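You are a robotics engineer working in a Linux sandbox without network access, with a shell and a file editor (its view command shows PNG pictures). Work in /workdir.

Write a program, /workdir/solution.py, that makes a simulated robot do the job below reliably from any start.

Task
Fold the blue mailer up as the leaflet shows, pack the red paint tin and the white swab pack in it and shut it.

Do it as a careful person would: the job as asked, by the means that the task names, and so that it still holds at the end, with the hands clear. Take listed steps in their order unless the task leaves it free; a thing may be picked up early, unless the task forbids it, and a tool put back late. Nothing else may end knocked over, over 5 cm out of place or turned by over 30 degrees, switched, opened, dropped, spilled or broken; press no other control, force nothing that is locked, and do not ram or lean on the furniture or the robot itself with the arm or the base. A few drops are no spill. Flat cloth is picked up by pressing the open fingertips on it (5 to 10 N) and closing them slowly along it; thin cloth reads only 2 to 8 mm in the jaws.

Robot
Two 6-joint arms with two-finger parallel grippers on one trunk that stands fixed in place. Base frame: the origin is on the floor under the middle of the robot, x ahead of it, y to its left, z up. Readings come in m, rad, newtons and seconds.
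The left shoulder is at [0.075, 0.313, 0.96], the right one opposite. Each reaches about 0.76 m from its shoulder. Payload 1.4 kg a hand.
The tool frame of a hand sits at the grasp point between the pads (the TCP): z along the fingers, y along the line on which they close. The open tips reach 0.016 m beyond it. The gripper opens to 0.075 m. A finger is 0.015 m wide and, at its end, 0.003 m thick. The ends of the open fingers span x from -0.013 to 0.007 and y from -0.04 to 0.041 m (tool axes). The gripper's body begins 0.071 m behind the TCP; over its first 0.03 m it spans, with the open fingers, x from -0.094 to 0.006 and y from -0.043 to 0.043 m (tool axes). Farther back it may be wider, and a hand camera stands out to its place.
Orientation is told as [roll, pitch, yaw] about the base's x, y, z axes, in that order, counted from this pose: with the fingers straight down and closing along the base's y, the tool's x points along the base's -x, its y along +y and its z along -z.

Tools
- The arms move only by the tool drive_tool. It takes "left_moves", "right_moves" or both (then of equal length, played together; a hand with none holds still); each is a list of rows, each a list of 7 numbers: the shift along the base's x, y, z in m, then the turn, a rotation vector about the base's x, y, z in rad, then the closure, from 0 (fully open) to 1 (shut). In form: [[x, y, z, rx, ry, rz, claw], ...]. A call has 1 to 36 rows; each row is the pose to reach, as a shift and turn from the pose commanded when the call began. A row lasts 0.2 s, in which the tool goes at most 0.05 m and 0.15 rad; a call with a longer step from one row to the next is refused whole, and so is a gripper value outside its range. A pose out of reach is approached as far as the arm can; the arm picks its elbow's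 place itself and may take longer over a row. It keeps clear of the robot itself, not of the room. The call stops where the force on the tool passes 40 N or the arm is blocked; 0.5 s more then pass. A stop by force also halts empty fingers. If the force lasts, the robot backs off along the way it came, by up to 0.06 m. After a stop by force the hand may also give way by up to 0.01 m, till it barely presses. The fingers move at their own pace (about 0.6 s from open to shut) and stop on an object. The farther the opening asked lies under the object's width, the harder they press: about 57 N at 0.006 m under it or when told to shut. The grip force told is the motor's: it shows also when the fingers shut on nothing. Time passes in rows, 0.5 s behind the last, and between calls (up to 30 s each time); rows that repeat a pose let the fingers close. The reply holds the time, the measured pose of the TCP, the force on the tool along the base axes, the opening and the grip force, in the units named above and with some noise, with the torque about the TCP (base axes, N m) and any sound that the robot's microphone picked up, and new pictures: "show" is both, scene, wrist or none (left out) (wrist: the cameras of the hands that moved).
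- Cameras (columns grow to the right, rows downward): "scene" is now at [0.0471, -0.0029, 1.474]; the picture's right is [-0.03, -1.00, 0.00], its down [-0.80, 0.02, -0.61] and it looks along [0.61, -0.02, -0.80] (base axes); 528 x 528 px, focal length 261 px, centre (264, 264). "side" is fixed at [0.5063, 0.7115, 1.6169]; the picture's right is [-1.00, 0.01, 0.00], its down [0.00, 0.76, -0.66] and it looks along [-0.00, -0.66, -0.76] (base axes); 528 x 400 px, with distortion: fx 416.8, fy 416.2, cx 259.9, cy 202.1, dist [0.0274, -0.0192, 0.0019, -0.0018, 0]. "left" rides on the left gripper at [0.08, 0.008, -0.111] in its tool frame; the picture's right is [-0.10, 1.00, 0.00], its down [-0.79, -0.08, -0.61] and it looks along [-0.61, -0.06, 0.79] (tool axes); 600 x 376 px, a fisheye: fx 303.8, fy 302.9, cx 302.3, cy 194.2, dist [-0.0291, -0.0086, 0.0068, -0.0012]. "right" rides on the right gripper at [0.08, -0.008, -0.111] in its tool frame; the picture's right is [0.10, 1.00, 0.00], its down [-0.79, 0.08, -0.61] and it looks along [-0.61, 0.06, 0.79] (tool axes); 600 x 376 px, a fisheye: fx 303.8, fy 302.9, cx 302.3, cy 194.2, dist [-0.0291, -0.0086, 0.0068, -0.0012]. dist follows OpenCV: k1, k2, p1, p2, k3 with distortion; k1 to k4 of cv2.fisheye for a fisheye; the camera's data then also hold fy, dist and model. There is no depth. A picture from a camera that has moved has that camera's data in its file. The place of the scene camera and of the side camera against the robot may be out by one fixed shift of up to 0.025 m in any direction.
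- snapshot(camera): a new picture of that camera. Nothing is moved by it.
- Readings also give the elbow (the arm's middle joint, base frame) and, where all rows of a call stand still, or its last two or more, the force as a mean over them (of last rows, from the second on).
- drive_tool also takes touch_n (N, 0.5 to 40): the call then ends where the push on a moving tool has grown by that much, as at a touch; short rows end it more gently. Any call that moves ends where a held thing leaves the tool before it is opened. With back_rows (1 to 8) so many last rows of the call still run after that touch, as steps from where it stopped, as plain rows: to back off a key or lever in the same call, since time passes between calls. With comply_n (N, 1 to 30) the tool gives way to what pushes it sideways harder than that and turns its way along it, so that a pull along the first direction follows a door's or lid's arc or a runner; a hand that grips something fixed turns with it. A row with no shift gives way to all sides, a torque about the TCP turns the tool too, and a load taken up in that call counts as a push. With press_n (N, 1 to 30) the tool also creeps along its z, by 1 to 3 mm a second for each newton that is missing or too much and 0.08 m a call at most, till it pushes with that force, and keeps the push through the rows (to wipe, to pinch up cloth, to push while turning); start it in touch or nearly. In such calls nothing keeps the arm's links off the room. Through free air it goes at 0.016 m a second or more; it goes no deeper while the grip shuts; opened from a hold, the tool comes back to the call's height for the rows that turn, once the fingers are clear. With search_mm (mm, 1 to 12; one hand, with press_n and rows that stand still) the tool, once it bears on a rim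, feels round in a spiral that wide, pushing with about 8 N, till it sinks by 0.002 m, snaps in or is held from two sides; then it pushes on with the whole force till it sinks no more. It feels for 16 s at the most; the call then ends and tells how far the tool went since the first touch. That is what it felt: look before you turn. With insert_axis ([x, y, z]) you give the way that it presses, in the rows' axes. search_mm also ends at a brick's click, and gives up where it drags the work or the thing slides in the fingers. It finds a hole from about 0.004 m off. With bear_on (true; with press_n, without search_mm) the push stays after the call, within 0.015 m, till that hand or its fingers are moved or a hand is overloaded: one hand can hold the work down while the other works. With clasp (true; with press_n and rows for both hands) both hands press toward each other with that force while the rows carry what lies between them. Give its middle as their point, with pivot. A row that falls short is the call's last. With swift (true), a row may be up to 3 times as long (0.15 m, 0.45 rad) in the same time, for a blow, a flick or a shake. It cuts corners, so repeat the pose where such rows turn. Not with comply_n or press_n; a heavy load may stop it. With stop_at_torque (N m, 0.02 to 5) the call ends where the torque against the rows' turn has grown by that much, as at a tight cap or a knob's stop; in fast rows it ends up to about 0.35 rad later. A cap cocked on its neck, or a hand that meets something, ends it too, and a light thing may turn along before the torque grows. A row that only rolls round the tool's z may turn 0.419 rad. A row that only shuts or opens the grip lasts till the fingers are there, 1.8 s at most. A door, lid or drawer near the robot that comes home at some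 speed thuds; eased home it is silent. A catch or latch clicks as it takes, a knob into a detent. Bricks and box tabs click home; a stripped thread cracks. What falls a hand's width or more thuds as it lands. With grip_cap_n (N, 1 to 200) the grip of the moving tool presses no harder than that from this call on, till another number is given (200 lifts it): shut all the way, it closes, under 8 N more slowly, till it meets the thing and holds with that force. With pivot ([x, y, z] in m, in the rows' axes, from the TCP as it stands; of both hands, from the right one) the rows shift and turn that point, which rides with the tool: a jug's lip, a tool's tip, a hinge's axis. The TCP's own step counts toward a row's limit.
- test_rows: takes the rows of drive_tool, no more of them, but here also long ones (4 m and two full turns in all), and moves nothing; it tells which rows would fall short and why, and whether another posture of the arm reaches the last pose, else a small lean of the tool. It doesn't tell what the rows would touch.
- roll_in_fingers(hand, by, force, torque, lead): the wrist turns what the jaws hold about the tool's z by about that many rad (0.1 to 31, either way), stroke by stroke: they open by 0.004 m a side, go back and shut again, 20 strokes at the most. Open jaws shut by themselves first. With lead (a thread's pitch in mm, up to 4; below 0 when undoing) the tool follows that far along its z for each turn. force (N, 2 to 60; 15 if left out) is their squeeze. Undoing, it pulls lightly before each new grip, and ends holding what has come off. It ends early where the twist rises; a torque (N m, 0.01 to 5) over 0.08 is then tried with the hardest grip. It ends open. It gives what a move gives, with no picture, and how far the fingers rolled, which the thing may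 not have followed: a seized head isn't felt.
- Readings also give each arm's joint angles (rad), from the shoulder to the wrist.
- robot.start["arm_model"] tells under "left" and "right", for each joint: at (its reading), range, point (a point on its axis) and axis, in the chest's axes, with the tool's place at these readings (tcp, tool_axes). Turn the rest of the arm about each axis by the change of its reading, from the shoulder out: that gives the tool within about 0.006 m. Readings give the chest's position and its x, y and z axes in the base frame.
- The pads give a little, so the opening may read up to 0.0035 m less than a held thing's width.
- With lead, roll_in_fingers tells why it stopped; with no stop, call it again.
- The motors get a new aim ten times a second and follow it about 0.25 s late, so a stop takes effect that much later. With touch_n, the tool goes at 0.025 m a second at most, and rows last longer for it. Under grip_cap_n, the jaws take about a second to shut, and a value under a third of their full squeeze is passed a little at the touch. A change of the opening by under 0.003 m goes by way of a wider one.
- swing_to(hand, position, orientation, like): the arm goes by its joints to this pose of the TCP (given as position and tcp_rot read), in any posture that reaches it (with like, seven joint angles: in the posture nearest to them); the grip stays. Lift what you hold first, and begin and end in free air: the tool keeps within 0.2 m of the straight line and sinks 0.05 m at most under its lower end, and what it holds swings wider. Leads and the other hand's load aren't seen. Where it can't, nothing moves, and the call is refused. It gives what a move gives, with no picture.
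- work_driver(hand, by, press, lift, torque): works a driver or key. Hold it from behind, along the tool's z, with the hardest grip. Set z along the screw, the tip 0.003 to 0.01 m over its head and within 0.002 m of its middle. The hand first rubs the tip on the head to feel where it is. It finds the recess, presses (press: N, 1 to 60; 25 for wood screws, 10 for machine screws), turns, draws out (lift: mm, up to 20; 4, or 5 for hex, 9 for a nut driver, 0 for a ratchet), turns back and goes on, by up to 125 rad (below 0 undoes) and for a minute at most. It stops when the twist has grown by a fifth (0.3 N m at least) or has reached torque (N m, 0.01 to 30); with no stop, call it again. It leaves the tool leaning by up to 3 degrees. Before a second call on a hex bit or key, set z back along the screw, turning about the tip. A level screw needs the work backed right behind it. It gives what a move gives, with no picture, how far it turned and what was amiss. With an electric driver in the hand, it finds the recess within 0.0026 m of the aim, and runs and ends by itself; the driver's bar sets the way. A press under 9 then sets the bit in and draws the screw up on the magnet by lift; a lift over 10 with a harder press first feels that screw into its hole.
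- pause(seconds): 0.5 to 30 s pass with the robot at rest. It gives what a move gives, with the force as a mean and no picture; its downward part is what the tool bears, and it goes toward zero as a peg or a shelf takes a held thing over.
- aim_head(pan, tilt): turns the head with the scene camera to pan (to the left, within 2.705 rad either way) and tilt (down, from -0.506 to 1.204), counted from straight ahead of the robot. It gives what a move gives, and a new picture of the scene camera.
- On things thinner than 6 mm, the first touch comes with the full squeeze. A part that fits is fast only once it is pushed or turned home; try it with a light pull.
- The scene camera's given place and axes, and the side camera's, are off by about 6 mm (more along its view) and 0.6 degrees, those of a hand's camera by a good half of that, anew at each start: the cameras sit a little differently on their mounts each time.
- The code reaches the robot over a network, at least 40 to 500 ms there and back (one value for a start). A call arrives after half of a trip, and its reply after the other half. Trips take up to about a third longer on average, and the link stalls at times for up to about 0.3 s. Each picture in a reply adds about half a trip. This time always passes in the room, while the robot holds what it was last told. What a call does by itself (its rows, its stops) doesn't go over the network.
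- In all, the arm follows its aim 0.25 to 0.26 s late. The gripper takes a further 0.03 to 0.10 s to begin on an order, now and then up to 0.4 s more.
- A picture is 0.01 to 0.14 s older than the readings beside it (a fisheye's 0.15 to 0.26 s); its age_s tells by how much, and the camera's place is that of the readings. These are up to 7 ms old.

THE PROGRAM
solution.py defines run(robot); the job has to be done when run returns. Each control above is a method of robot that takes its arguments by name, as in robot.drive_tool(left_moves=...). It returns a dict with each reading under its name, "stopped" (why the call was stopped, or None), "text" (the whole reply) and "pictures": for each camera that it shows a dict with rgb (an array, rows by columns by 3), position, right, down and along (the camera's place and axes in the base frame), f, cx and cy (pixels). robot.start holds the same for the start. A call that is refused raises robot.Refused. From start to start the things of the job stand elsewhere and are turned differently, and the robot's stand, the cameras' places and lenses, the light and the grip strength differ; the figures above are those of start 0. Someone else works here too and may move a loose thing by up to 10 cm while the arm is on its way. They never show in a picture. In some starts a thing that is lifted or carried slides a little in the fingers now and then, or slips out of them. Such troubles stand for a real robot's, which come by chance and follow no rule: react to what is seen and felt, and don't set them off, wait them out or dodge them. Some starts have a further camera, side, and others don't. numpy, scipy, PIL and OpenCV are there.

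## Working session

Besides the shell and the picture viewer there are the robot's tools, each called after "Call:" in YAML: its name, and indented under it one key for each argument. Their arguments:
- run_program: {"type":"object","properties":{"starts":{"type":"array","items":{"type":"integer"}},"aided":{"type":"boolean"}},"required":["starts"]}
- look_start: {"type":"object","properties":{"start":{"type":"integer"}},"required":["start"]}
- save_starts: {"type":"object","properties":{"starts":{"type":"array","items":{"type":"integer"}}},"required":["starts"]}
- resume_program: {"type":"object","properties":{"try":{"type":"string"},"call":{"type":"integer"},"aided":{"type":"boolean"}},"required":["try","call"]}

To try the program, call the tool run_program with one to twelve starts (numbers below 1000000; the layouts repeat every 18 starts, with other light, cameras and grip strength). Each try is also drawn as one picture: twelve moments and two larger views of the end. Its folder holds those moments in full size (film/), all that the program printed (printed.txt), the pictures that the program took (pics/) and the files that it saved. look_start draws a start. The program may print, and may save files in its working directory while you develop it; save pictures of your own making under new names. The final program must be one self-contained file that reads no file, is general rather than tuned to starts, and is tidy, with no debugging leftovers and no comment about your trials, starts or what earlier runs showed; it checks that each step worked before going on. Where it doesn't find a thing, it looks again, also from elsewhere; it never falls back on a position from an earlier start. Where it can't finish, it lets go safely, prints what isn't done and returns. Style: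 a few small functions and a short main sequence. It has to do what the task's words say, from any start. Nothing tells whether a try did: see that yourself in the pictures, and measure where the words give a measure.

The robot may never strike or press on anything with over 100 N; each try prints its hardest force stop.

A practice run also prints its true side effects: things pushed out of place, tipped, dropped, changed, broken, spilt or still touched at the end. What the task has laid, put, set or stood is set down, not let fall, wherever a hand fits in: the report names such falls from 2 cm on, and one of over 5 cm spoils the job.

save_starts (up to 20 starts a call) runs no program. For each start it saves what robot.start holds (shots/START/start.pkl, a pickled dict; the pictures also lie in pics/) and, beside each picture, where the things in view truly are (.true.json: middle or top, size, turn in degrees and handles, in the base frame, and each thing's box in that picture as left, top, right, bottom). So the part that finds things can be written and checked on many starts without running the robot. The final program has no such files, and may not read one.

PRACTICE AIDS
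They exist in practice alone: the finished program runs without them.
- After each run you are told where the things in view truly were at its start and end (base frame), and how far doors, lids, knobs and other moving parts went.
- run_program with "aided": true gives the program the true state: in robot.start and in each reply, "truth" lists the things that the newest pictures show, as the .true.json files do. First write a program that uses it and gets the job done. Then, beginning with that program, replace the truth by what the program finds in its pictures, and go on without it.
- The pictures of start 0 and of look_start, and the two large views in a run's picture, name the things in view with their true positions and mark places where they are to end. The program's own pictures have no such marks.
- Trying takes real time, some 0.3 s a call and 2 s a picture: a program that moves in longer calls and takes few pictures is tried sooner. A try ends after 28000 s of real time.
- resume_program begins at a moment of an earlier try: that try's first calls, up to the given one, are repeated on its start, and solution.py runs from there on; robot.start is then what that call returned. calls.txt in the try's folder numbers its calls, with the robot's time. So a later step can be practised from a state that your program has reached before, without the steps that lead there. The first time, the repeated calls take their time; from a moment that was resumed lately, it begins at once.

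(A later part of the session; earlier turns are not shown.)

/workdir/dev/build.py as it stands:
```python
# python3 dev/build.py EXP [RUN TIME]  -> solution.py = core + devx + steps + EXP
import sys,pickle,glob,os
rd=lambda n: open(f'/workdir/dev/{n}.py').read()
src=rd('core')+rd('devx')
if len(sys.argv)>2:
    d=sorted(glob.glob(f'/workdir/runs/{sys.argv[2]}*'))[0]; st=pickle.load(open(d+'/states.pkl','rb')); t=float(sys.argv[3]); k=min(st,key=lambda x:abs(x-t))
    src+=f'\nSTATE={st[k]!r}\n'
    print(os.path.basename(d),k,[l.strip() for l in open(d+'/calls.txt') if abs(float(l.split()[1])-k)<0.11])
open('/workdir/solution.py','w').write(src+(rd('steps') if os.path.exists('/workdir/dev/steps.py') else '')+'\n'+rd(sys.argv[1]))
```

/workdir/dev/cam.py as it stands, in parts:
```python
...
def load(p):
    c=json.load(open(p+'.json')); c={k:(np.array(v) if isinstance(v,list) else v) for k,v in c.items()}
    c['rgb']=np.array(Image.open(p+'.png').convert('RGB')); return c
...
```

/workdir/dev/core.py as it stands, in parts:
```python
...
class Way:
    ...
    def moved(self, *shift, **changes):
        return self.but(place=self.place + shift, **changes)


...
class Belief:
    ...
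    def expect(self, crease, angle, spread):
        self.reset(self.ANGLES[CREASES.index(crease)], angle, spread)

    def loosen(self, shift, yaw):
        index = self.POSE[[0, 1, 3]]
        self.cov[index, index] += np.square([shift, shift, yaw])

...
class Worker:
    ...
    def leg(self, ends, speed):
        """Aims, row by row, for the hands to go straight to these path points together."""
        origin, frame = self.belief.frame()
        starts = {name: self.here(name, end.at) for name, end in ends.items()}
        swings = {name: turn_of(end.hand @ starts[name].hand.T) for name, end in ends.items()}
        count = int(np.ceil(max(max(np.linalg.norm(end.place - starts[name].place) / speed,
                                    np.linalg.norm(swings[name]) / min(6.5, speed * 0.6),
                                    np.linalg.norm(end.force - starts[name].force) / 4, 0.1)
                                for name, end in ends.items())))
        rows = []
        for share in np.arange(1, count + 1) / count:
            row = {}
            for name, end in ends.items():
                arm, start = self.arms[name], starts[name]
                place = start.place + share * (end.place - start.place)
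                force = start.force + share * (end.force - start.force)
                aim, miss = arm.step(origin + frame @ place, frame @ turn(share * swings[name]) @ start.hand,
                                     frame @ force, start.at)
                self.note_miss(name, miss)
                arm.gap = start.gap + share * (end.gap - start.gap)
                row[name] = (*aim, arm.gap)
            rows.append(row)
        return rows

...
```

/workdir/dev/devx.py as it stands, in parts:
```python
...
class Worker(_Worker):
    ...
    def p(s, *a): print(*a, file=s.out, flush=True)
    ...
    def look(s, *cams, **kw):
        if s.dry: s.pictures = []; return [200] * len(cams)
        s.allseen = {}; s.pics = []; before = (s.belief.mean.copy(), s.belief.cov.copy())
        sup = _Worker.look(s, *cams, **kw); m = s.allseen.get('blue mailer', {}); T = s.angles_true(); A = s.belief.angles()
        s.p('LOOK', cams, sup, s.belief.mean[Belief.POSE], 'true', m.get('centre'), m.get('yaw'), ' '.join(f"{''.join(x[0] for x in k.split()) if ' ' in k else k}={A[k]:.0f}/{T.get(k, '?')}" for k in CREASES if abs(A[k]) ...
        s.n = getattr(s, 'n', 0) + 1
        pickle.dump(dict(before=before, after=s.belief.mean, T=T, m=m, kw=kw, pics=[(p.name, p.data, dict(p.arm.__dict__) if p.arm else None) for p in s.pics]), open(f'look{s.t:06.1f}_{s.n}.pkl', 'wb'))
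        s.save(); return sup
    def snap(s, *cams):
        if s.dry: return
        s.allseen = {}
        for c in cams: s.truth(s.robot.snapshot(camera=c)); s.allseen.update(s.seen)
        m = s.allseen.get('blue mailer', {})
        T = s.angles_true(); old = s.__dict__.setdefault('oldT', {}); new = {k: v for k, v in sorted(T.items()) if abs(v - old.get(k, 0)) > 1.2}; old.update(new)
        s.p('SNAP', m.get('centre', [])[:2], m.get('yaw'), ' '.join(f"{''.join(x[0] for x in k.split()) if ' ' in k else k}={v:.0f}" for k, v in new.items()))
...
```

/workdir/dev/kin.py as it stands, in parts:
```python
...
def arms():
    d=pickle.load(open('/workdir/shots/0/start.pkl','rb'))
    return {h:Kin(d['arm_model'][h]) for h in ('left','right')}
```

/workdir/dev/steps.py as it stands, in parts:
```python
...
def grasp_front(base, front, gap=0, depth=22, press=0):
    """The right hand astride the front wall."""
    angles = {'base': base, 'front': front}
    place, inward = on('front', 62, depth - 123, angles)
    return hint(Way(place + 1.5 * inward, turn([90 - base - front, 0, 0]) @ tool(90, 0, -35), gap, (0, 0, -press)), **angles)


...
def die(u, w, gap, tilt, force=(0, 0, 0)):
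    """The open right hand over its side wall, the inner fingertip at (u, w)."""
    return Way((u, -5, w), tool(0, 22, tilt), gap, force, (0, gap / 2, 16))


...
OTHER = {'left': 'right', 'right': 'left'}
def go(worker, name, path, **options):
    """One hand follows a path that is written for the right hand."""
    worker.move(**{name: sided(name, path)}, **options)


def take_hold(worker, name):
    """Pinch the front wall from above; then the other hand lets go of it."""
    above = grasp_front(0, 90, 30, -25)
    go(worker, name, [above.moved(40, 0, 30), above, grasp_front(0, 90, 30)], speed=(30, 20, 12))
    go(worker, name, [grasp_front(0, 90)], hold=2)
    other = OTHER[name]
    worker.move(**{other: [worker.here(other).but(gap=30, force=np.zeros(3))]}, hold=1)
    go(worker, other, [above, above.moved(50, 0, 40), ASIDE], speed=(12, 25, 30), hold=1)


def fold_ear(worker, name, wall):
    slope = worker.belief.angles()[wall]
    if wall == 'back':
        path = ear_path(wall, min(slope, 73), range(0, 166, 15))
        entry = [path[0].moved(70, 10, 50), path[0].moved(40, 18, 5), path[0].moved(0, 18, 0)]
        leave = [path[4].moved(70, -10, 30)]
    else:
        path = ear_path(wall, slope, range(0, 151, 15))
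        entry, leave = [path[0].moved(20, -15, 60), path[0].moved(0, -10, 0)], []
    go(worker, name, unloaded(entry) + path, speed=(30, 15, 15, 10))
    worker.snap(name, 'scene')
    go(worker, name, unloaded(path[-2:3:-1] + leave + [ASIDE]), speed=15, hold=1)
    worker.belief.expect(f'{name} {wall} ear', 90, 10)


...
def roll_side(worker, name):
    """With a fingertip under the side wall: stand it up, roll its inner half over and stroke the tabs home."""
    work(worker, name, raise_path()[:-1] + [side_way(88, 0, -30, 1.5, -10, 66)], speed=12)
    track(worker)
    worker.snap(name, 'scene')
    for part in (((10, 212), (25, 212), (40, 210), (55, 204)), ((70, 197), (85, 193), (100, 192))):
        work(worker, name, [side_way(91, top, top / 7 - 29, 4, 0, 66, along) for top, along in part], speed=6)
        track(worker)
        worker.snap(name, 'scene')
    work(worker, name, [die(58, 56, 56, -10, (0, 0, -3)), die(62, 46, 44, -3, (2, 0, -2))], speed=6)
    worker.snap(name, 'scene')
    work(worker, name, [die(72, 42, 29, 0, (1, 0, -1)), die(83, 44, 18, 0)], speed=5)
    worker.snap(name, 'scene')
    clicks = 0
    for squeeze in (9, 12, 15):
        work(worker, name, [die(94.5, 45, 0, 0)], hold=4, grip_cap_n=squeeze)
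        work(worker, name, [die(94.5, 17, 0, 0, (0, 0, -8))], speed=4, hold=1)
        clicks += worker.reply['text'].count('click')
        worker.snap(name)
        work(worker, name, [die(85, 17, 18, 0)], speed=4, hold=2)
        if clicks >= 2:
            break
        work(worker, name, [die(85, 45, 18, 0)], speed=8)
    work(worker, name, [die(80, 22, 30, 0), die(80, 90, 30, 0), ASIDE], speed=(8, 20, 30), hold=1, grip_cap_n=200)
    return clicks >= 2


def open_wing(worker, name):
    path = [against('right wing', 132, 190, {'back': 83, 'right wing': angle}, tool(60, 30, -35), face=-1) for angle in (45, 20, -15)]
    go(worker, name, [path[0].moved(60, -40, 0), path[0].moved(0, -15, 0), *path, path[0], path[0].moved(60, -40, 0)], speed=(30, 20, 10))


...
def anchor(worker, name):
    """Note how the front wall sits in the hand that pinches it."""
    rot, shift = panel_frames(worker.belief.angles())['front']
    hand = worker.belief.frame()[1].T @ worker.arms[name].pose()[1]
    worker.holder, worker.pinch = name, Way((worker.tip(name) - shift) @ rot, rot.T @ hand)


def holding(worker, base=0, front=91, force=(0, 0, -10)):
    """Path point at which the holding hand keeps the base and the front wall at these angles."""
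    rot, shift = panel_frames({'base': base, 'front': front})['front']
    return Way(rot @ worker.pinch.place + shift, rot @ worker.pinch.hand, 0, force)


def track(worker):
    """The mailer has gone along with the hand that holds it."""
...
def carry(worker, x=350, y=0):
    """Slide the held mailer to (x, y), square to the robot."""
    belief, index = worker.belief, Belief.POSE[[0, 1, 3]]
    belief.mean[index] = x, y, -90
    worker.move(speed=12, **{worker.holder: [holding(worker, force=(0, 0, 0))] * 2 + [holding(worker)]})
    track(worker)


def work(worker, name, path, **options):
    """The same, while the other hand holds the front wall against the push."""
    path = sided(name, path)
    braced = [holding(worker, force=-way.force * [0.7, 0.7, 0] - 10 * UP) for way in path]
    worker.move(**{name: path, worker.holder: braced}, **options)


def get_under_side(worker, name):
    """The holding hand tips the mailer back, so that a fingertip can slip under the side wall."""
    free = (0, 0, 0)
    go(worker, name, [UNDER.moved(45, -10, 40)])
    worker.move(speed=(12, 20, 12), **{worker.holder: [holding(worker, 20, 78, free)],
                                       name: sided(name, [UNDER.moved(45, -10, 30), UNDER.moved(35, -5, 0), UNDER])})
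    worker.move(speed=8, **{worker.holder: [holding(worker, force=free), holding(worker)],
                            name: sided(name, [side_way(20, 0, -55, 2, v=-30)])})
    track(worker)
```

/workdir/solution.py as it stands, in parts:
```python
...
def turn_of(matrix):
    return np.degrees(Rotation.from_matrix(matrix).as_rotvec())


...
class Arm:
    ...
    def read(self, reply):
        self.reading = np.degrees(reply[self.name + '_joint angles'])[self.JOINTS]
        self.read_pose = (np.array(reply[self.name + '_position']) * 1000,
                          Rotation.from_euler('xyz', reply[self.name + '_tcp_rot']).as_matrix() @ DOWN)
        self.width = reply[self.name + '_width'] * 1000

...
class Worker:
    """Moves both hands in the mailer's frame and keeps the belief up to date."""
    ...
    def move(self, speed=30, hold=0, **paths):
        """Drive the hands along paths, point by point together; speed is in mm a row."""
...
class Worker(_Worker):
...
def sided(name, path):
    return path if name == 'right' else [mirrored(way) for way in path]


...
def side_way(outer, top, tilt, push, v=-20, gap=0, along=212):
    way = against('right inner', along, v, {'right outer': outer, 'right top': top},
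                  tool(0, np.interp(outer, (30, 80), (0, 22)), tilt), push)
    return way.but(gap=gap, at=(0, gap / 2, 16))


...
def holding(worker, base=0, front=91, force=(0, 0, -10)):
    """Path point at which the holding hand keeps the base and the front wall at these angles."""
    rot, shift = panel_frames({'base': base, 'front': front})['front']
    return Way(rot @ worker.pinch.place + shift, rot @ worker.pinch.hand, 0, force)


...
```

```bash
cd /workdir; d=$(ls -d runs/* | tail -1); echo $d; ls $d; tail -4 $d/calls.txt | cut -c1-400; cat $d/out.txt | tail -4 | cut -c1-230
```

```text
runs/055_start10
calls.txt
film
film.png
look0224.4_1.pkl
out.txt
pics
printed.txt
solution.py
states.pkl
108 228.3 s drive_tool
109 232.3 s drive_tool
110 235.1 s drive_tool
111 238.0 s drive_tool
t=232.3 L -258,-52,48 e -1,0,0 F -1,1,-1 w0
t=235.1 R e 2,-1,-3 L -215,-41,7 e -3,1,-1 F 4,0,1 w0
t=238.0 R e 0,0,0 L -209,-33,32 e 0,0,0 F 0,0,1 w0
   >> stopped in row 9 (right hand): the force on the tool passed its limit at 40 N (the readings are from after the stop); the commanded pose is now the measured one []
```

View /workdir/runs/055_start10/film.png

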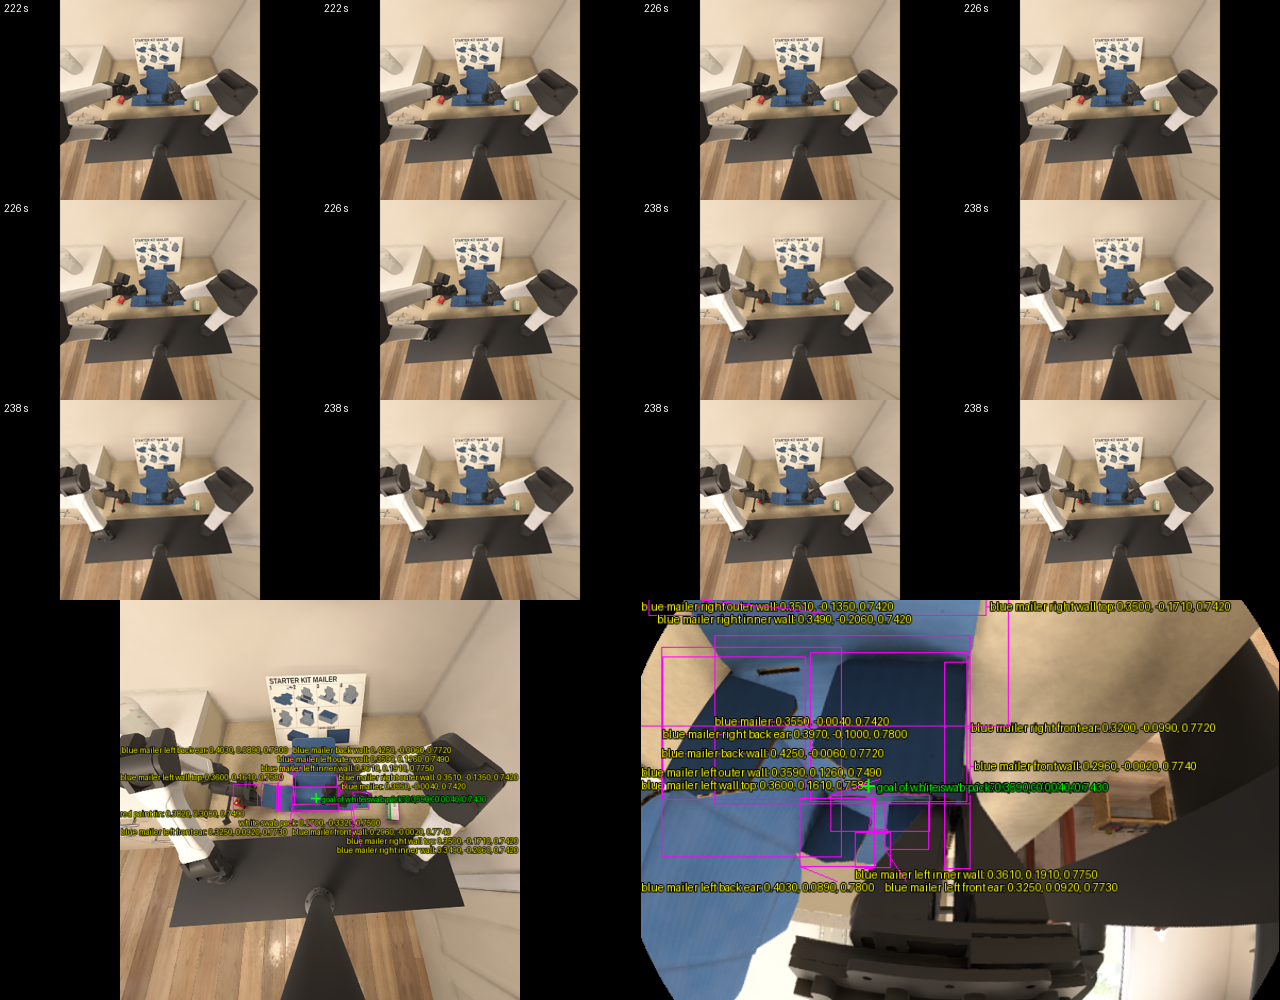

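```bash
cd /workdir; cp solution.py /tmp/sol_keep.py; cat > dev/e23.py <<'E'
def run(robot):
    w=Worker(robot); name='left'; free=(0,0,0)
    def show(rows, options):
        a=w.arms['right']
        for r in rows: print(np.round(r['right'][0],1), np.round(turn_of(r['right'][1]@a.read_pose[1].T),1), r['right'][2])
    w.send=show
    print('read',w.arms['right'].read_pose[0],'aim',w.arms['right'].aim[0], 'joints', w.arms['right'].reading)
    w.move(speed=8, **{w.holder: [holding(w, force=free), holding(w)], name: sided(name, [side_way(20, 0, -55, 2, v=-30)])})
E
python3 dev/build.py e23 055 235.1; cd /tmp/dry; python3 - <<'E'
import pickle,json
G={}; exec(open('/workdir/solution.py').read(),G)
class R: start=pickle.load(open('/workdir/shots/10/start.pkl','rb'))
G['run'](R())
st=pickle.load(open('/workdir/runs/055_start10/states.pkl','rb'))
for t in sorted(st):
    d=pickle.loads(st[t])['right']; print(t,d['read_pose'][0],d['aim'][0],d['reading'])
E
```

```text
055_start10 235.1 ['110 235.1 s drive_tool']
read [308.9 -82.5 829.5] aim [309.3 -80.9 830.5] joints [ 29.9  22.9 115.   37.8  55.5 -54.9]
[306.6 -81.3 826. ] [ 0.1 -2.1  0. ] 0.0
[304.3 -81.5 818.9] [ 0.  -3.3  0.1] 0.0
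[302.  -81.6 811.8] [-0.  -4.5  0.1] 0.0
[299.7 -81.8 804.7] [-0.1 -5.7  0.2] 0.0
[297.4 -82.  797.4] [-0.1 -6.8  0.2] 0.0
[293.9 -83.1 787.7] [-0.5 -7.6  0.3] 0.0
[284.9 -92.7 776.8] [-3.  -5.8  0.3] 0.0
[ 274.8 -103.2  766.6] [-5.7 -3.7  0.4] 0.0
[ 265.7 -113.   759.1] [-8.1 -2.1  0.5] 0.0
224.4 [287.7 -80.2 786.9] [283.6 -79.5 789.1] [ 35.6  18.8 132.8  12.2  62.8 -50. ]
228.3 [293.2 -83.6 786.7] [ 265.1 -109.9  761.4] [ 33.8  21.3 128.9  17.4  61.  -51.9]
232.3 [293.3 -83.3 786.7] [ 265.1 -109.9  761.4] [ 33.7  21.3 128.9  17.4  60.9 -51.9]
235.1 [308.9 -82.5 829.5] [309.3 -80.9 830.5] [ 29.9  22.9 115.   37.8  55.5 -54.9]
238.0 [301.4 -84.  787. ] [301.4 -84.  787. ] [ 32.8  21.8 128.1  17.   60.8 -52. ]
```

```bash
cd /workdir
sed -i 's|np.linalg.norm(end.force - starts\[name\].force) / 4, 0.1)|np.linalg.norm(end.force - starts[name].force) / 2.5, 0.1)|' dev/core.py
sed -i 's|force=(0, 0, -10)):|force=(0, 0, -7)):|; s|\[0.7, 0.7, 0\] - 10 \* UP|[0.7, 0.7, 0] - 7 * UP|; s|\[holding(worker, force=free), holding(worker)\]|[holding(worker, force=free)] * 3 + [holding(worker)]|' dev/steps.py
python3 dev/build.py e22 053 224.4
```

```text
053_start10 224.4 ['105 224.4 s drive_tool']
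```

Call:
resume_program:
  try: "053_start10"
  call: 105
  aided: true

```text
start 10: the program ran to its end; ended at 316 s after 43 calls; force stops 0; side effects: kit box front is still touched; picture: runs/056_start10/film.png
truly, at the start (base frame, m): blue mailer middle [0.344, -0.004, 0.741], turned -76.0 degrees; red paint tin middle [0.382, 0.308, 0.749], turned 156.0 degrees; blue mailer inside top [0.348, -0.003, 0.743], turned -76.0 degrees; white swab pack middle [0.27, -0.332, 0.75], turned -10.0 degrees; blue mailer right wall top middle [0.385, -0.166, 0.741], turned to 0.0 degrees (shut 90.0, open 0.0); blue mailer right inner wall middle [0.394, -0.2, 0.741], turned to 0.0 degrees (shut 90.0, open 0.0); blue mailer right outer wall middle [0.376, -0.131, 0.741], turned to -0.0 degrees (shut 90.0, open 0.0); blue mailer right front ear middle [0.287, -0.144, 0.741], turned to -0.0 degrees (shut 90.0, open 0.0); blue mailer right back ear middle [0.461, -0.1, 0.741], turned to 0.0 degrees (shut 90.0, open 0.0); blue mailer left front ear middle [0.227, 0.091, 0.741], turned to -0.0 degrees (shut 90.0, open 0.0); blue mailer left outer wall middle [0.312, 0.123, 0.741], turned to -0.0 degrees (shut 90.0, open 0.0); blue mailer left wall top middle [0.303, 0.157, 0.741], turned to 0.0 degrees (shut 90.0, open 0.0); blue mailer front wall middle [0.256, -0.027, 0.741], turned to 0.0 degrees (shut 90.0, open 0.0); blue mailer left inner wall middle [0.294, 0.192, 0.741], turned to 0.0 degrees (shut 90.0, open 0.0); blue mailer left back ear middle [0.402, 0.135, 0.741], turned to 0.0 degrees (shut 90.0, open 0.0); blue mailer back wall middle [0.433, 0.018, 0.741], turned to -0.0 degrees (shut 90.0, open 0.0)
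truly, at the end (base frame, m): blue mailer middle [0.359, -0.004, 0.741], turned -93.0 degrees; red paint tin middle [0.382, 0.308, 0.749], turned 156.0 degrees; blue mailer inside top [0.363, -0.004, 0.743], turned -93.0 degrees; white swab pack middle [0.27, -0.332, 0.75], turned -10.0 degrees; blue mailer right front ear middle [0.322, -0.098, 0.772], turned to 88.5 degrees (shut 90.0, open 0.0); blue mailer front wall middle [0.301, -0.001, 0.774], turned to 91.4 degrees (shut 90.0, open 0.0); blue mailer right outer wall middle [0.352, -0.134, 0.742], turned to 0.5 degrees (shut 90.0, open 0.0); blue mailer right back ear middle [0.391, -0.1, 0.776], turned to 89.9 degrees (shut 90.0, open 0.0); blue mailer left wall top middle [0.363, 0.095, 0.808], turned to 59.2 degrees (shut 90.0, open 0.0); blue mailer left lid wing middle [0.438, 0.104, 0.864], turned to 1.4 degrees (shut 90.0, open 0.0); blue mailer right wall top middle [0.351, -0.17, 0.742], turned to 0.0 degrees (shut 90.0, open 0.0); blue mailer left outer wall middle [0.363, 0.096, 0.774], turned to 87.1 degrees (shut 90.0, open 0.0); blue mailer back wall middle [0.422, -0.007, 0.774], turned to 82.4 degrees (shut 90.0, open 0.0); blue mailer right lid wing middle [0.417, -0.115, 0.865], turned to 26.5 degrees (shut 90.0, open 0.0); blue mailer left front ear middle [0.331, 0.093, 0.772], turned to 89.4 degrees (shut 90.0, open 0.0); blue mailer left back ear middle [0.4, 0.09, 0.776], turned to 89.2 degrees (shut 90.0, open 0.0)
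truly, parts that move: blue mailer right wall top turns from 90 (shut) to 0 (open) degrees: 0 at the start, 0 to 0 on the way, 0 at the end; blue mailer right inner wall turns from 90 (shut) to 0 (open) degrees: 0 at the start, 0 to 0 on the way, 0 at the end; blue mailer right outer wall turns from 90 (shut) to 0 (open) degrees: -0 at the start, -0 to 0.5 on the way, 0.5 at the end; blue mailer right front ear turns from 90 (shut) to 0 (open) degrees: -0 at the start, -0 to 88.7 on the way, 88.5 at the end; blue mailer right back ear turns from 90 (shut) to 0 (open) degrees: 0 at the start, 0 to 90.1 on the way, 89.9 at the end; blue mailer left front ear turns from 90 (shut) to 0 (open) degrees: -0 at the start, -0 to 90 on the way, 89.4 at the end; blue mailer left outer wall turns from 90 (shut) to 0 (open) degrees: -0 at the start, -0 to 90.4 on the way, 87.1 at the end; blue mailer left wall top turns from 90 (shut) to 0 (open) degrees: 0 at the start, 0 to 82.1 on the way, 59.2 at the end
```

```bash
cd /workdir; cat $(ls -d runs/* | tail -1)/out.txt | cut -c1-230
```

```text
LOOK ('left', 'scene') [148, 250] [351.5   0.5 741.6 -90.5] true [0.343, 0.001, 0.742] -91.0 front=87/87.7 back=67/68.0 lfe=84/89.1 lbe=92/91.1 rfe=85/88.7 rbe=92/90.1 rw=22/?
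t=228.4 R 60,-55,42 e 1,3,-1 F 0,2,-10 w2
TRACK [353.7  -1.5 741.6 -90. ]
t=232.4 L -258,-53,47 e -1,-1,-1 F -2,2,-1 w0
t=235.3 R e 1,1,0 L -214,-42,7 e -2,0,-1 F 1,0,1 w0
t=238.6 R e 2,8,0 L -208,-32,33 e 2,-1,5 F 1,2,-1 w0
TRACK [364.   -4.2 741.6 -91.1]
t=242.6 L -105,-21,110 e 2,-1,1 F 1,1,3 w0 R e 0,1,0
t=247.3 L -242,-1,119 e 0,0,-1 F 0,1,2 w0 R e 0,2,0
t=252.9 L -110,61,111 e 0,0,-2 F 1,-5,0 w0
SNAP [0.355, -0.004] -92.0 front=92 lbe=91 li=1 lo=40 lt=1 lw=5 lid=3 rbe=90 rfe=89 rw=27
t=256.8 L -221,155,103 e -2,-1,-1 F -2,7,-1 w0
t=260.8 L -212,-43,9 e 0,-1,-1 F 2,-1,3 w0
t=264.9 L -104,-13,117 e 3,-3,2 F 1,-3,0 w66 R e 0,1,-1
TRACK [365.6  -5.  741.6 -91.7]
SNAP [0.355, -0.004] -92.0 back=83 lfe=89 li=4 lo=87 lt=4 lw=2
t=269.9 L -58,-6,93 e 7,-6,0 F 1,2,-2 w66 R e 0,0,-1
TRACK [365.2  -5.3 741.6 -91.8]
SNAP [0.355, -0.004] -92.0 li=13 lo=90 lt=50 lid=1
t=273.7 L -63,-5,70 e 5,-5,4 F 3,5,-11 w66 R e 0,3,0
TRACK [368.8  -5.9 741.6 -92.3]
SNAP [0.355, -0.004] -92.0 li=15 lo=83 lt=82
t=277.1 L -62,-10,68 e 0,-5,22 F 7,9,-21 w45 R e 0,0,0
SNAP [0.356, -0.004] -92.0 li=26 lt=72
t=280.1 L -86,-6,51 e -3,0,7 F -1,-1,-4 w17 R e 0,-1,0
SNAP [0.357, -0.004] -93.0 lbe=89 li=82 lo=89 lt=76
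t=283.6 L -95,-5,49 e -1,0,4 F 1,-1,-3 w12 R e 0,-1,0
t=286.8 L -95,-9,9 e 0,-4,-9 F 0,-1,-6 w9 R e 0,-1,-1
SNAP [0.357, -0.004] -93.0 li=111 lo=90 lt=69
t=290.3 L -84,-7,12 e 1,-2,-5 F 0,0,0 w23 R e 0,-1,-1
t=292.1 L -85,-7,41 e 0,-2,-4 F 0,0,3 w18 R e 0,-1,-1
t=294.2 L -96,-6,41 e -2,-1,-4 F -2,-1,0 w9 R e -1,0,-1
t=297.0 L -96,-7,36 e -2,-2,19 F 4,5,-28 w9 R e -1,0,-1
SNAP [0.358, -0.004] -93.0 li=112 lt=68
t=300.0 L -85,-8,15 e 0,-3,-2 F -2,0,1 w18 R e 0,0,-1
t=301.8 L -84,-7,41 e 1,-2,-4 F 0,1,2 w18 R e -1,1,-2
t=303.7 L -97,-7,42 e -2,-2,-3 F -1,-2,-1 w9 R e -1,1,-2
t=306.4 L -97,-8,36 e -2,-3,19 F 4,6,-30 w9 R e -1,1,-2
SNAP [0.358, -0.004] -93.0 li=114 lt=66
t=309.4 L -85,-8,15 e 0,-3,-1 F 0,0,0 w18 R e -1,1,-2
t=311.1 L -84,-7,41 e 1,-2,-4 F -1,0,3 w18 R e -1,1,-2
t=316.0 L -205,-1,109 e 0,-1,-1 F -1,-3,0 w0 R e -1,1,-3
```

```bash
cd /workdir; sed -i 's|def holding(worker, base=0, front=91,|def holding(worker, base=0, front=86,|' dev/steps.py
python3 dev/build.py e22 053 224.4
```

```text
053_start10 224.4 ['105 224.4 s drive_tool']
```

Call:
resume_program:
  try: "053_start10"
  call: 105
  aided: true

```text
start 10: the program crashed; ended at 389 s after 80 calls; force stops 1, the hardest at 40 N; side effects: kit box front is still touched; kit box right side is still touched; kit box left inner is still touched; picture: runs/057_start10/film.png
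truly, at the start (base frame, m): blue mailer middle [0.344, -0.004, 0.741], turned -76.0 degrees; red paint tin middle [0.382, 0.308, 0.749], turned 156.0 degrees; blue mailer inside top [0.348, -0.003, 0.743], turned -76.0 degrees; white swab pack middle [0.27, -0.332, 0.75], turned -10.0 degrees; blue mailer right wall top middle [0.385, -0.166, 0.741], turned to 0.0 degrees (shut 90.0, open 0.0); blue mailer right inner wall middle [0.394, -0.2, 0.741], turned to 0.0 degrees (shut 90.0, open 0.0); blue mailer right outer wall middle [0.376, -0.131, 0.741], turned to -0.0 degrees (shut 90.0, open 0.0); blue mailer right front ear middle [0.287, -0.144, 0.741], turned to -0.0 degrees (shut 90.0, open 0.0); blue mailer right back ear middle [0.461, -0.1, 0.741], turned to 0.0 degrees (shut 90.0, open 0.0); blue mailer left front ear middle [0.227, 0.091, 0.741], turned to -0.0 degrees (shut 90.0, open 0.0); blue mailer left outer wall middle [0.312, 0.123, 0.741], turned to -0.0 degrees (shut 90.0, open 0.0); blue mailer left wall top middle [0.303, 0.157, 0.741], turned to 0.0 degrees (shut 90.0, open 0.0); blue mailer front wall middle [0.256, -0.027, 0.741], turned to 0.0 degrees (shut 90.0, open 0.0); blue mailer left inner wall middle [0.294, 0.192, 0.741], turned to 0.0 degrees (shut 90.0, open 0.0); blue mailer left back ear middle [0.402, 0.135, 0.741], turned to 0.0 degrees (shut 90.0, open 0.0); blue mailer back wall middle [0.433, 0.018, 0.741], turned to -0.0 degrees (shut 90.0, open 0.0)
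truly, at the end (base frame, m): blue mailer middle [0.355, 0.002, 0.742], turned -89.0 degrees; red paint tin middle [0.382, 0.308, 0.749], turned 156.0 degrees; blue mailer inside top [0.359, 0.002, 0.743], turned -89.0 degrees; white swab pack middle [0.27, -0.332, 0.75], turned -10.0 degrees; blue mailer right front ear middle [0.325, -0.098, 0.773], turned to 80.0 degrees (shut 90.0, open 0.0); blue mailer left front ear middle [0.32, 0.097, 0.773], turned to 89.5 degrees (shut 90.0, open 0.0); blue mailer right outer wall middle [0.358, -0.129, 0.743], turned to 1.6 degrees (shut 90.0, open 0.0); blue mailer right back ear middle [0.392, -0.096, 0.775], turned to 80.7 degrees (shut 90.0, open 0.0); blue mailer left wall top middle [0.352, 0.097, 0.808], turned to 79.6 degrees (shut 90.0, open 0.0); blue mailer left inner wall middle [0.352, 0.094, 0.776], turned to 99.7 degrees (shut 90.0, open 0.0); blue mailer left outer wall middle [0.352, 0.101, 0.775], turned to 89.6 degrees (shut 90.0, open 0.0); blue mailer right wall top middle [0.359, -0.164, 0.746], turned to 32.1 degrees (shut 90.0, open 0.0); blue mailer front wall middle [0.296, 0.001, 0.774], turned to 90.6 degrees (shut 90.0, open 0.0); blue mailer right inner wall middle [0.36, -0.193, 0.765], turned to -0.3 degrees (shut 90.0, open 0.0); blue mailer left back ear middle [0.387, 0.098, 0.775], turned to 89.5 degrees (shut 90.0, open 0.0); blue mailer back wall middle [0.416, 0.004, 0.775], turned to 86.8 degrees (shut 90.0, open 0.0)
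truly, parts that move: blue mailer right wall top turns from 90 (shut) to 0 (open) degrees: 0 at the start, 0 to 33.3 on the way, 32.1 at the end; blue mailer right inner wall turns from 90 (shut) to 0 (open) degrees: 0 at the start, -0.5 to 7.1 on the way, -0.3 at the end; blue mailer right outer wall turns from 90 (shut) to 0 (open) degrees: -0 at the start, -0 to 12.5 on the way, 1.6 at the end; blue mailer right front ear turns from 90 (shut) to 0 (open) degrees: -0 at the start, -0 to 91.6 on the way, 80 at the end; blue mailer right back ear turns from 90 (shut) to 0 (open) degrees: 0 at the start, 0 to 90.1 on the way, 80.7 at the end; blue mailer left front ear turns from 90 (shut) to 0 (open) degrees: -0 at the start, -0 to 90.1 on the way, 89.5 at the end; blue mailer left outer wall turns from 90 (shut) to 0 (open) degrees: -0 at the start, -0 to 90.4 on the way, 89.6 at the end; blue mailer left wall top turns from 90 (shut) to 0 (open) degrees: 0 at the start, 0 to 81.4 on the way, 79.6 at the end
Traceback (most recent call last):
  File "solution.py", line 1062, in run
    if not roll_side(w,name): return
           ~~~~~~~~~^^^^^^^^
  File "solution.py", line 924, in roll_side
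    work(worker, name, [die(85, 17, 18, 0)], speed=4, hold=2)
    ~~~~^^^^^^^^^^^^^^^^^^^^^^^^^^^^^^^^^^^^^^^^^^^^^^^^^^^^^
  File "solution.py", line 1037, in work
    worker.move(**{name: path, worker.holder: braced}, **options)
    ~~~~~~~~~~~^^^^^^^^^^^^^^^^^^^^^^^^^^^^^^^^^^^^^^^^^^^^^^^^^^
  File "solution.py", line 493, in move
    self.send(fine[i:i + 36], options)
    ~~~~~~~~~^^^^^^^^^^^^^^^^^^^^^^^^^
  File "solution.py", line 599, in send
    if err: raise err
            ^^^^^^^^^
  File "solution.py", line 588, in send
    try: _Worker.send(s, rows, options); err = None
         ~~~~~~~~~~~~^^^^^^^^^^^^^^^^^^
  File "solution.py", line 517, in send
    raise Trouble('a hand was stopped')
<run_path>.Trouble: a hand was stopped
```

```bash
cd /workdir; cat $(ls -d runs/* | tail -1)/out.txt | cut -c1-230 | tail -n +9
```

```text
t=247.1 L -242,-1,119 e -1,-1,-1 F 1,0,2 w0 R e 1,3,0
t=252.8 L -111,63,110 e -1,1,-3 F 0,-2,0 w0
SNAP [0.355, -0.007] -93.0 front=88 lbe=91 li=1 lo=39 lt=1 lw=6 lid=4 rbe=90 rfe=89 rw=27
t=256.7 L -222,155,104 e -2,0,0 F -2,8,-1 w0
t=260.7 L -212,-44,9 e 0,-2,-1 F 2,0,0 w0
t=264.8 L -105,-13,117 e 2,-3,2 F 2,1,3 w66 R e 1,3,0
TRACK [366.8  -8.7 741.6 -92.5]
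SNAP [0.355, -0.007] -93.0 back=83 lfe=89 li=3 lo=86 lt=4 lw=1
t=269.7 L -58,-7,92 e 8,-7,-1 F 1,2,-4 w66 R e 0,0,-1
TRACK [367.3  -9.2 741.6 -92.9]
SNAP [0.355, -0.006] -93.0 li=13 lo=90 lt=51 lid=1
t=273.4 L -64,-6,66 e 3,-6,0 F 1,3,-7 w66 R e 0,1,-1
TRACK [368.3  -9.7 741.6 -93.1]
SNAP [0.355, -0.006] -93.0 lbe=95 li=22 lo=84 lt=81
t=276.9 L -68,-8,42 e -6,-3,-4 F -2,3,-1 w44 R e -1,1,0
SNAP [0.356, -0.006] -93.0 back=86 lbe=89 li=58 lo=87 lt=79
t=281.8 L -85,-7,42 e -2,-2,-2 F -2,-2,0 w18 R e -1,1,0
SNAP [0.357, -0.007] -93.0 back=83 li=82 lo=89 lt=81
t=285.3 L -95,-6,43 e 0,-1,-2 F -2,-2,2 w15 R e 0,1,0
t=288.4 L -93,-4,27 e 2,1,10 F 1,3,-20 w17 R e 0,1,-1
SNAP [0.357, -0.007] -93.0 li=94 lo=90 lt=76
t=291.8 L -83,-2,23 e 2,3,6 F 1,0,-4 w18 R e 0,1,-1
t=294.2 L -85,-7,40 e 0,-2,-5 F 1,0,3 w18 R e -1,1,0
t=296.4 L -96,-5,41 e -1,0,-4 F 0,-1,0 w13 R e -1,1,0
t=299.0 L -93,-4,30 e 1,1,13 F 3,3,-23 w14 R e -1,1,-1
SNAP [0.356, -0.006] -93.0 lbe=92 li=101 lt=72
t=302.0 L -83,-2,27 e 2,3,10 F 3,2,-3 w18 R e 0,1,-1
t=303.8 L -85,-6,42 e 0,-1,-3 F -2,-3,-1 w18 R e 0,1,-1
t=305.9 L -97,-5,42 e -3,0,-3 F -2,-2,0 w9 R e 0,1,-1
t=308.5 L -95,-3,30 e -1,2,13 F 2,3,-22 w9 R e -1,1,-1
   >>  ['heard: click, click']
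SNAP [0.357, -0.007] -93.0 lbe=90 lt=81
t=311.4 L -85,-2,22 e 0,3,6 F 0,0,-2 w18 R e -1,1,-1
t=315.8 L -205,0,110 e 0,0,0 F -1,-2,0 w0 R e -1,1,-1
LOOK ('left', 'scene') [67, 258] [365.3  -6.6 741.5 -92.6] true [0.357, -0.007, 0.741] -93.0 front=87/87.2 back=83/83.6 lfe=78/89.5 lbe=92/89.5 lo=88/89.6 lt=82/79.7 li=97/99.5 rfe=85/88.5 rbe=92/89.9 rw=22/?
t=321.1 L -63,-61,43 e -1,-2,-1 F 0,0,-2 w30
t=322.9 L -63,-61,41 e -1,-2,-2 F 1,2,-2 w3
t=324.8 R 62,-59,40 e 2,0,-2 F 0,-1,2 w30
t=328.6 R 208,0,108 e 3,0,-2 F 0,1,-2 w0
LOOK ('right', 'scene') [90, 257] [366.6  -6.9 741.4 -93.3] true [0.358, -0.008, 0.742] -93.0 front=87/88.7 back=83/83.5 lfe=78/89.5 lbe=92/89.5 lo=88/89.6 lt=82/79.6 li=97/99.6 rfe=86/74.5 rbe=92/? rw=22/26.5
t=333.0 L -63,-60,42 e -1,2,1 F 0,-1,-12 w2
TRACK [353.    0.8 741.4 -89.9]
t=340.1 R 176,0,137 e 2,1,1 F 2,-3,1 w0
t=343.6 R 259,-51,47 e 2,1,-1 F 2,2,0 w0
t=346.4 L e -4,-2,-3 R 214,-43,7 e 2,-1,-1 F -1,-2,2 w0
t=349.7 L e -1,6,0 R 210,-29,31 e 0,0,4 F -1,1,1 w0
TRACK [361.    3.7 741.4 -89.1]
t=353.5 R 104,-12,119 e -4,-2,4 F 0,1,1 w66 L e 0,1,0
TRACK [362.8   4.  741.4 -89. ]
SNAP [0.354, 0.004] -89.0 lt=80 rfe=76 ro=6 rt=33 rw=12
t=358.6 R 66,-10,83 e 1,-10,-10 F -2,4,-1 w66 L e 1,0,0
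TRACK [362.9   3.4 741.4 -89.1]
SNAP [0.354, 0.003] -89.0 
t=362.6 R 86,-12,48 e 18,-12,-18 F -1,3,0 w66 L e -1,1,0
TRACK [364.6   4.5 741.4 -88.9]
SNAP [0.354, 0.003] -89.0 
t=366.2 R 82,-12,34 e 20,-8,-12 F 0,0,0 w44 L e 0,0,0
SNAP [0.354, 0.003] -89.0 
t=369.4 R 89,-6,41 e 6,-1,-3 F 3,-3,2 w18 L e 0,0,0
SNAP [0.354, 0.003] -89.0 rfe=78
t=373.6 R 95,-6,43 e 1,-1,-2 F 3,-3,0 w2 L e 1,0,0
t=376.9 R 94,-1,32 e -1,4,15 F 0,5,-24 w3 L e 1,4,0
SNAP [0.355, 0.002] -89.0 front=91 rfe=91
t=379.9 R 88,-8,11 e 3,-3,-6 F 1,0,2 w18 L e 2,3,0
t=381.8 R 87,-6,43 e 2,-1,-3 F 0,1,3 w18 L e 2,3,0
t=383.7 R 96,-5,44 e 1,0,-2 F 1,-1,0 w2 L e 2,3,0
t=387.1 R 94,-1,35 e -1,4,18 F -2,5,-25 w2 L e 1,4,0
SNAP [0.355, 0.002] -89.0 rbe=86
t=389.2 R 102,-17,5 e 0,0,0 F 0,1,-1 w10 L e 0,0,0
   >> stopped in row 2 (right hand): the force on the tool passed its limit at 40 N (the readings are from after the stop); the commanded pose is now the measured one []
```

```bash
cd /workdir
python3 - <<'E'
s=open('dev/steps.py').read()
s=s.replace("""    go(worker, name, [above.moved(40, 0, 30), above, grasp_front(0, 90, 30)], speed=(30, 20, 12))
    go(worker, name, [grasp_front(0, 90)], hold=2)
    other = OTHER[name]
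""","""    other = OTHER[name]
    worker.move(speed=(30, 20, 12), **{name: sided(name, [above.moved(40, 0, 30), above, grasp_front(0, 88, 30)]),
                                       other: [holding(worker, front=88, force=(0, 0, 0))]})
    go(worker, name, [grasp_front(0, 88)], hold=2)
""")
s=s.replace("for squeeze in (9, 12, 15):","for squeeze in (15, 20, 26):").replace("[die(94.5, 17, 0, 0, (0, 0, -8))]","[die(94.5, 24, 0, 0, (0, 0, -3))]").replace("[die(85, 17, 18, 0)], speed=4, hold=2","[die(94.5, 34, 0, 0), die(85, 34, 18, 0)], speed=4, hold=2").replace("[die(80, 22, 30, 0), die(80, 90","[die(80, 34, 30, 0), die(80, 90")
s=s.replace("""        worker.snap(name, 'scene')
    work(worker, name, [die(58""","""    work(worker, name, [die(58""").replace("""    track(worker)
    worker.snap(name, 'scene')
    for part""","""    track(worker)
    worker.snap('scene')
    for part""")
open('dev/steps.py','w').write(s)
E
cat > dev/e24.py <<'E'
def run(robot):
    w=Worker(robot); B=w.belief; name='right'
    for k,a in {' outer':90,' top':82,' inner':97}.items(): B.expect('left'+k,a,3)
    B.loosen(3,1); w.look('left','scene')
    take_hold(w,'left'); B.loosen(3,2); w.look('right','scene'); anchor(w,'left'); carry(w)
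    open_wing(w,'right'); B.expect('right wing',10,8)
    get_under_side(w,name)
    w.p(roll_side(w,name))
    for k,a in {' outer':90,' top':82,' inner':97}.items(): B.expect(name+k,a,3)
    B.loosen(3,1); w.look(name,'scene')
E
python3 dev/build.py e24 057 315.8
```

```text
057_start10 315.8 ['148 315.8 s drive_tool']
```

Call:
resume_program:
  try: "057_start10"
  call: 148
  aided: true

```text
start 10: the program ran to its end; ended at 400 s after 41 calls; force stops 0; side effects: kit box front is still touched; picture: runs/058_start10/film.png
truly, at the start (base frame, m): blue mailer middle [0.344, -0.004, 0.741], turned -76.0 degrees; red paint tin middle [0.382, 0.308, 0.749], turned 156.0 degrees; blue mailer inside top [0.348, -0.003, 0.743], turned -76.0 degrees; white swab pack middle [0.27, -0.332, 0.75], turned -10.0 degrees; blue mailer right wall top middle [0.385, -0.166, 0.741], turned to 0.0 degrees (shut 90.0, open 0.0); blue mailer right inner wall middle [0.394, -0.2, 0.741], turned to 0.0 degrees (shut 90.0, open 0.0); blue mailer right outer wall middle [0.376, -0.131, 0.741], turned to -0.0 degrees (shut 90.0, open 0.0); blue mailer right front ear middle [0.287, -0.144, 0.741], turned to -0.0 degrees (shut 90.0, open 0.0); blue mailer right back ear middle [0.461, -0.1, 0.741], turned to 0.0 degrees (shut 90.0, open 0.0); blue mailer left front ear middle [0.227, 0.091, 0.741], turned to -0.0 degrees (shut 90.0, open 0.0); blue mailer left outer wall middle [0.312, 0.123, 0.741], turned to -0.0 degrees (shut 90.0, open 0.0); blue mailer left wall top middle [0.303, 0.157, 0.741], turned to 0.0 degrees (shut 90.0, open 0.0); blue mailer front wall middle [0.256, -0.027, 0.741], turned to 0.0 degrees (shut 90.0, open 0.0);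 blue mailer left inner wall middle [0.294, 0.192, 0.741], turned to 0.0 degrees (shut 90.0, open 0.0); blue mailer left back ear middle [0.402, 0.135, 0.741], turned to 0.0 degrees (shut 90.0, open 0.0); blue mailer back wall middle [0.433, 0.018, 0.741], turned to -0.0 degrees (shut 90.0, open 0.0)
truly, at the end (base frame, m): blue mailer middle [0.351, 0.003, 0.741], turned -89.0 degrees; red paint tin middle [0.382, 0.308, 0.749], turned 156.0 degrees; blue mailer inside top [0.355, 0.004, 0.743], turned -89.0 degrees; white swab pack middle [0.27, -0.332, 0.75], turned -10.0 degrees; blue mailer left front ear middle [0.315, 0.098, 0.774], turned to 89.5 degrees (shut 90.0, open 0.0); blue mailer left inner wall middle [0.349, 0.095, 0.776], turned to 99.7 degrees (shut 90.0, open 0.0); blue mailer left wall top middle [0.349, 0.099, 0.807], turned to 79.5 degrees (shut 90.0, open 0.0); blue mailer left outer wall middle [0.349, 0.102, 0.774], turned to 89.6 degrees (shut 90.0, open 0.0); blue mailer front wall middle [0.29, 0.002, 0.774], turned to 86.0 degrees (shut 90.0, open 0.0); blue mailer right wall top middle [0.353, -0.135, 0.796], turned to 48.6 degrees (shut 90.0, open 0.0); blue mailer left back ear middle [0.384, 0.099, 0.774], turned to 89.5 degrees (shut 90.0, open 0.0); blue mailer right inner wall middle [0.353, -0.105, 0.812], turned to 55.5 degrees (shut 90.0, open 0.0); blue mailer right lid wing middle [0.416, -0.106, 0.865], turned to 12.6 degrees (shut 90.0, open 0.0); blue mailer right outer wall middle [0.353, -0.115, 0.767], turned to 51.3 degrees (shut 90.0, open 0.0); blue mailer back wall middle [0.412, 0.004, 0.774], turned to 86.1 degrees (shut 90.0, open 0.0); blue mailer right front ear middle [0.318, -0.093, 0.774], turned to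 88.8 degrees (shut 90.0, open 0.0)
truly, parts that move: blue mailer right wall top turns from 90 (shut) to 0 (open) degrees: 0 at the start, 0 to 87.7 on the way, 48.6 at the end; blue mailer right inner wall turns from 90 (shut) to 0 (open) degrees: 0 at the start, 0 to 94.8 on the way, 55.5 at the end; blue mailer right outer wall turns from 90 (shut) to 0 (open) degrees: -0 at the start, -0 to 90.4 on the way, 51.3 at the end; blue mailer right front ear turns from 90 (shut) to 0 (open) degrees: -0 at the start, -0 to 90 on the way, 88.8 at the end; blue mailer right back ear turns from 90 (shut) to 0 (open) degrees: 0 at the start, 0 to 97.2 on the way, 88.8 at the end; blue mailer left front ear turns from 90 (shut) to 0 (open) degrees: -0 at the start, -0 to 90.1 on the way, 89.5 at the end; blue mailer left outer wall turns from 90 (shut) to 0 (open) degrees: -0 at the start, -0 to 90.4 on the way, 89.6 at the end; blue mailer left wall top turns from 90 (shut) to 0 (open) degrees: 0 at the start, 0 to 81.4 on the way, 79.5 at the end
```

```bash
cd /workdir; cat $(ls -d runs/* | tail -1)/out.txt | cut -c1-230
```

```text
LOOK ('left', 'scene') [68, 258] [365.3  -6.5 741.5 -92.7] true [0.357, -0.007, 0.741] -93.0 front=87/87.3 back=83/83.6 lfe=77/89.5 lbe=92/89.5 lo=88/89.6 lt=82/79.7 li=97/99.5 rfe=85/88.5 rbe=92/89.9 rw=22/?
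t=321.4 L -64,-62,42 e -1,-2,-1 F 1,-1,-1 w30 R e -1,4,0
t=323.2 L -63,-60,42 e -1,0,-1 F 0,-1,-2 w2
t=324.6 R 57,-59,42 e 0,1,0 F 0,1,0 w30
t=328.2 R 208,0,108 e 4,0,-2 F 1,-2,-1 w0
LOOK ('right', 'scene') [121, 250] [367.8  -3.3 741.4 -92.5] true [0.358, -0.004, 0.743] -93.0 front=87/87.0 back=83/83.5 lfe=77/89.5 lbe=92/89.5 lo=89/89.6 lt=82/79.7 li=97/99.5 rfe=83/88.5 rbe=92/? rw=22/26.5
t=332.7 L -62,-64,41 e -1,1,-1 F 1,-1,-12 w2
TRACK [350.6   0.8 741.4 -90.3]
t=339.8 R 176,1,137 e 2,2,1 F 2,-2,0 w0
t=343.2 R 259,-51,46 e 2,0,-2 F 1,2,-1 w0
t=346.1 L e -4,-3,-3 R 214,-43,6 e 2,-1,-2 F -2,-1,2 w0
t=349.3 L e -1,6,-1 R 210,-30,31 e 0,0,3 F 0,1,0 w0
TRACK [357.8   3.3 741.4 -89.6]
t=353.3 R 106,-13,117 e -1,-3,1 F -2,4,2 w66 L e -1,1,-1
TRACK [359.7   4.4 741.4 -89.3]
SNAP [0.351, 0.005] -88.0 front=86 lbe=90 lfe=90 li=100 lo=90 lt=80 rbe=90 rfe=88 ri=5 ro=82 rt=6 rw=13
t=357.6 R 59,-5,93 e -6,-5,0 F -1,3,-3 w66 L e 0,0,-1
TRACK [360.5   4.3 741.4 -89.2]
t=360.0 R 64,-3,68 e -3,-3,2 F 0,4,-7 w66 L e -1,0,-2
TRACK [361.    5.4 741.4 -89. ]
t=362.2 R 67,-4,42 e 5,1,-4 F 1,0,-2 w44 L e 0,0,-1
SNAP [0.351, 0.004] -89.0 ri=61 ro=88 rt=82
t=365.8 R 81,-5,42 e -2,-1,-3 F 4,-4,-1 w21 L e 1,1,-1
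SNAP [0.351, 0.004] -89.0 ri=77 ro=89 rt=85
t=369.3 R 93,-5,42 e -2,-1,-3 F 2,-3,0 w15 L e 0,1,-1
t=371.8 R 92,-5,43 e -3,0,19 F -2,5,-19 w15 L e 0,1,-1
SNAP [0.351, 0.004] -89.0 ri=84
t=374.7 R 81,-5,42 e -4,0,8 F -1,2,-2 w18 L e 1,1,-1
t=376.1 R 83,-5,43 e -2,-1,-2 F 2,-1,0 w18 L e 1,1,-1
t=378.1 R 92,-5,44 e -2,0,-1 F 1,1,1 w14 L e 1,1,-1
t=380.6 R 92,-5,45 e -2,0,21 F -2,5,-22 w14 L e 1,1,-1
SNAP [0.351, 0.004] -89.0 ri=90 ro=90 rt=78
t=383.6 R 82,-4,44 e -3,1,10 F 0,1,-2 w18 L e 1,1,-1
t=384.9 R 82,-4,45 e -3,1,0 F 0,0,2 w18 L e 1,1,-1
t=386.9 R 92,-5,44 e -2,0,-1 F 1,0,0 w13 L e 1,1,-1
t=389.4 R 91,-4,46 e -3,1,22 F -2,5,-23 w13 L e 1,1,-1
SNAP [0.351, 0.004] -89.0 rfe=90 ri=95 rt=75
t=392.2 R 81,-4,44 e -4,1,9 F 0,2,-3 w18 L e 1,1,-1
t=393.6 R 81,-3,45 e -3,1,0 F 1,1,2 w18 L e 1,1,-1
t=398.1 R 207,1,110 e 2,1,0 F 1,-2,0 w0 L e 1,1,-1
False
LOOK ('right', 'scene') [54, 135] [357.7   3.3 741.4 -89.1] true [0.351, 0.003, 0.741] -89.0 front=88/86.0 back=83/86.1 lfe=77/89.5 lbe=92/89.5 lo=89/89.6 lt=82/79.5 li=97/99.7 rfe=84/88.8 rbe=92/88.8 rw=17/12.6 ro=89/51.3 rt=82/4
```

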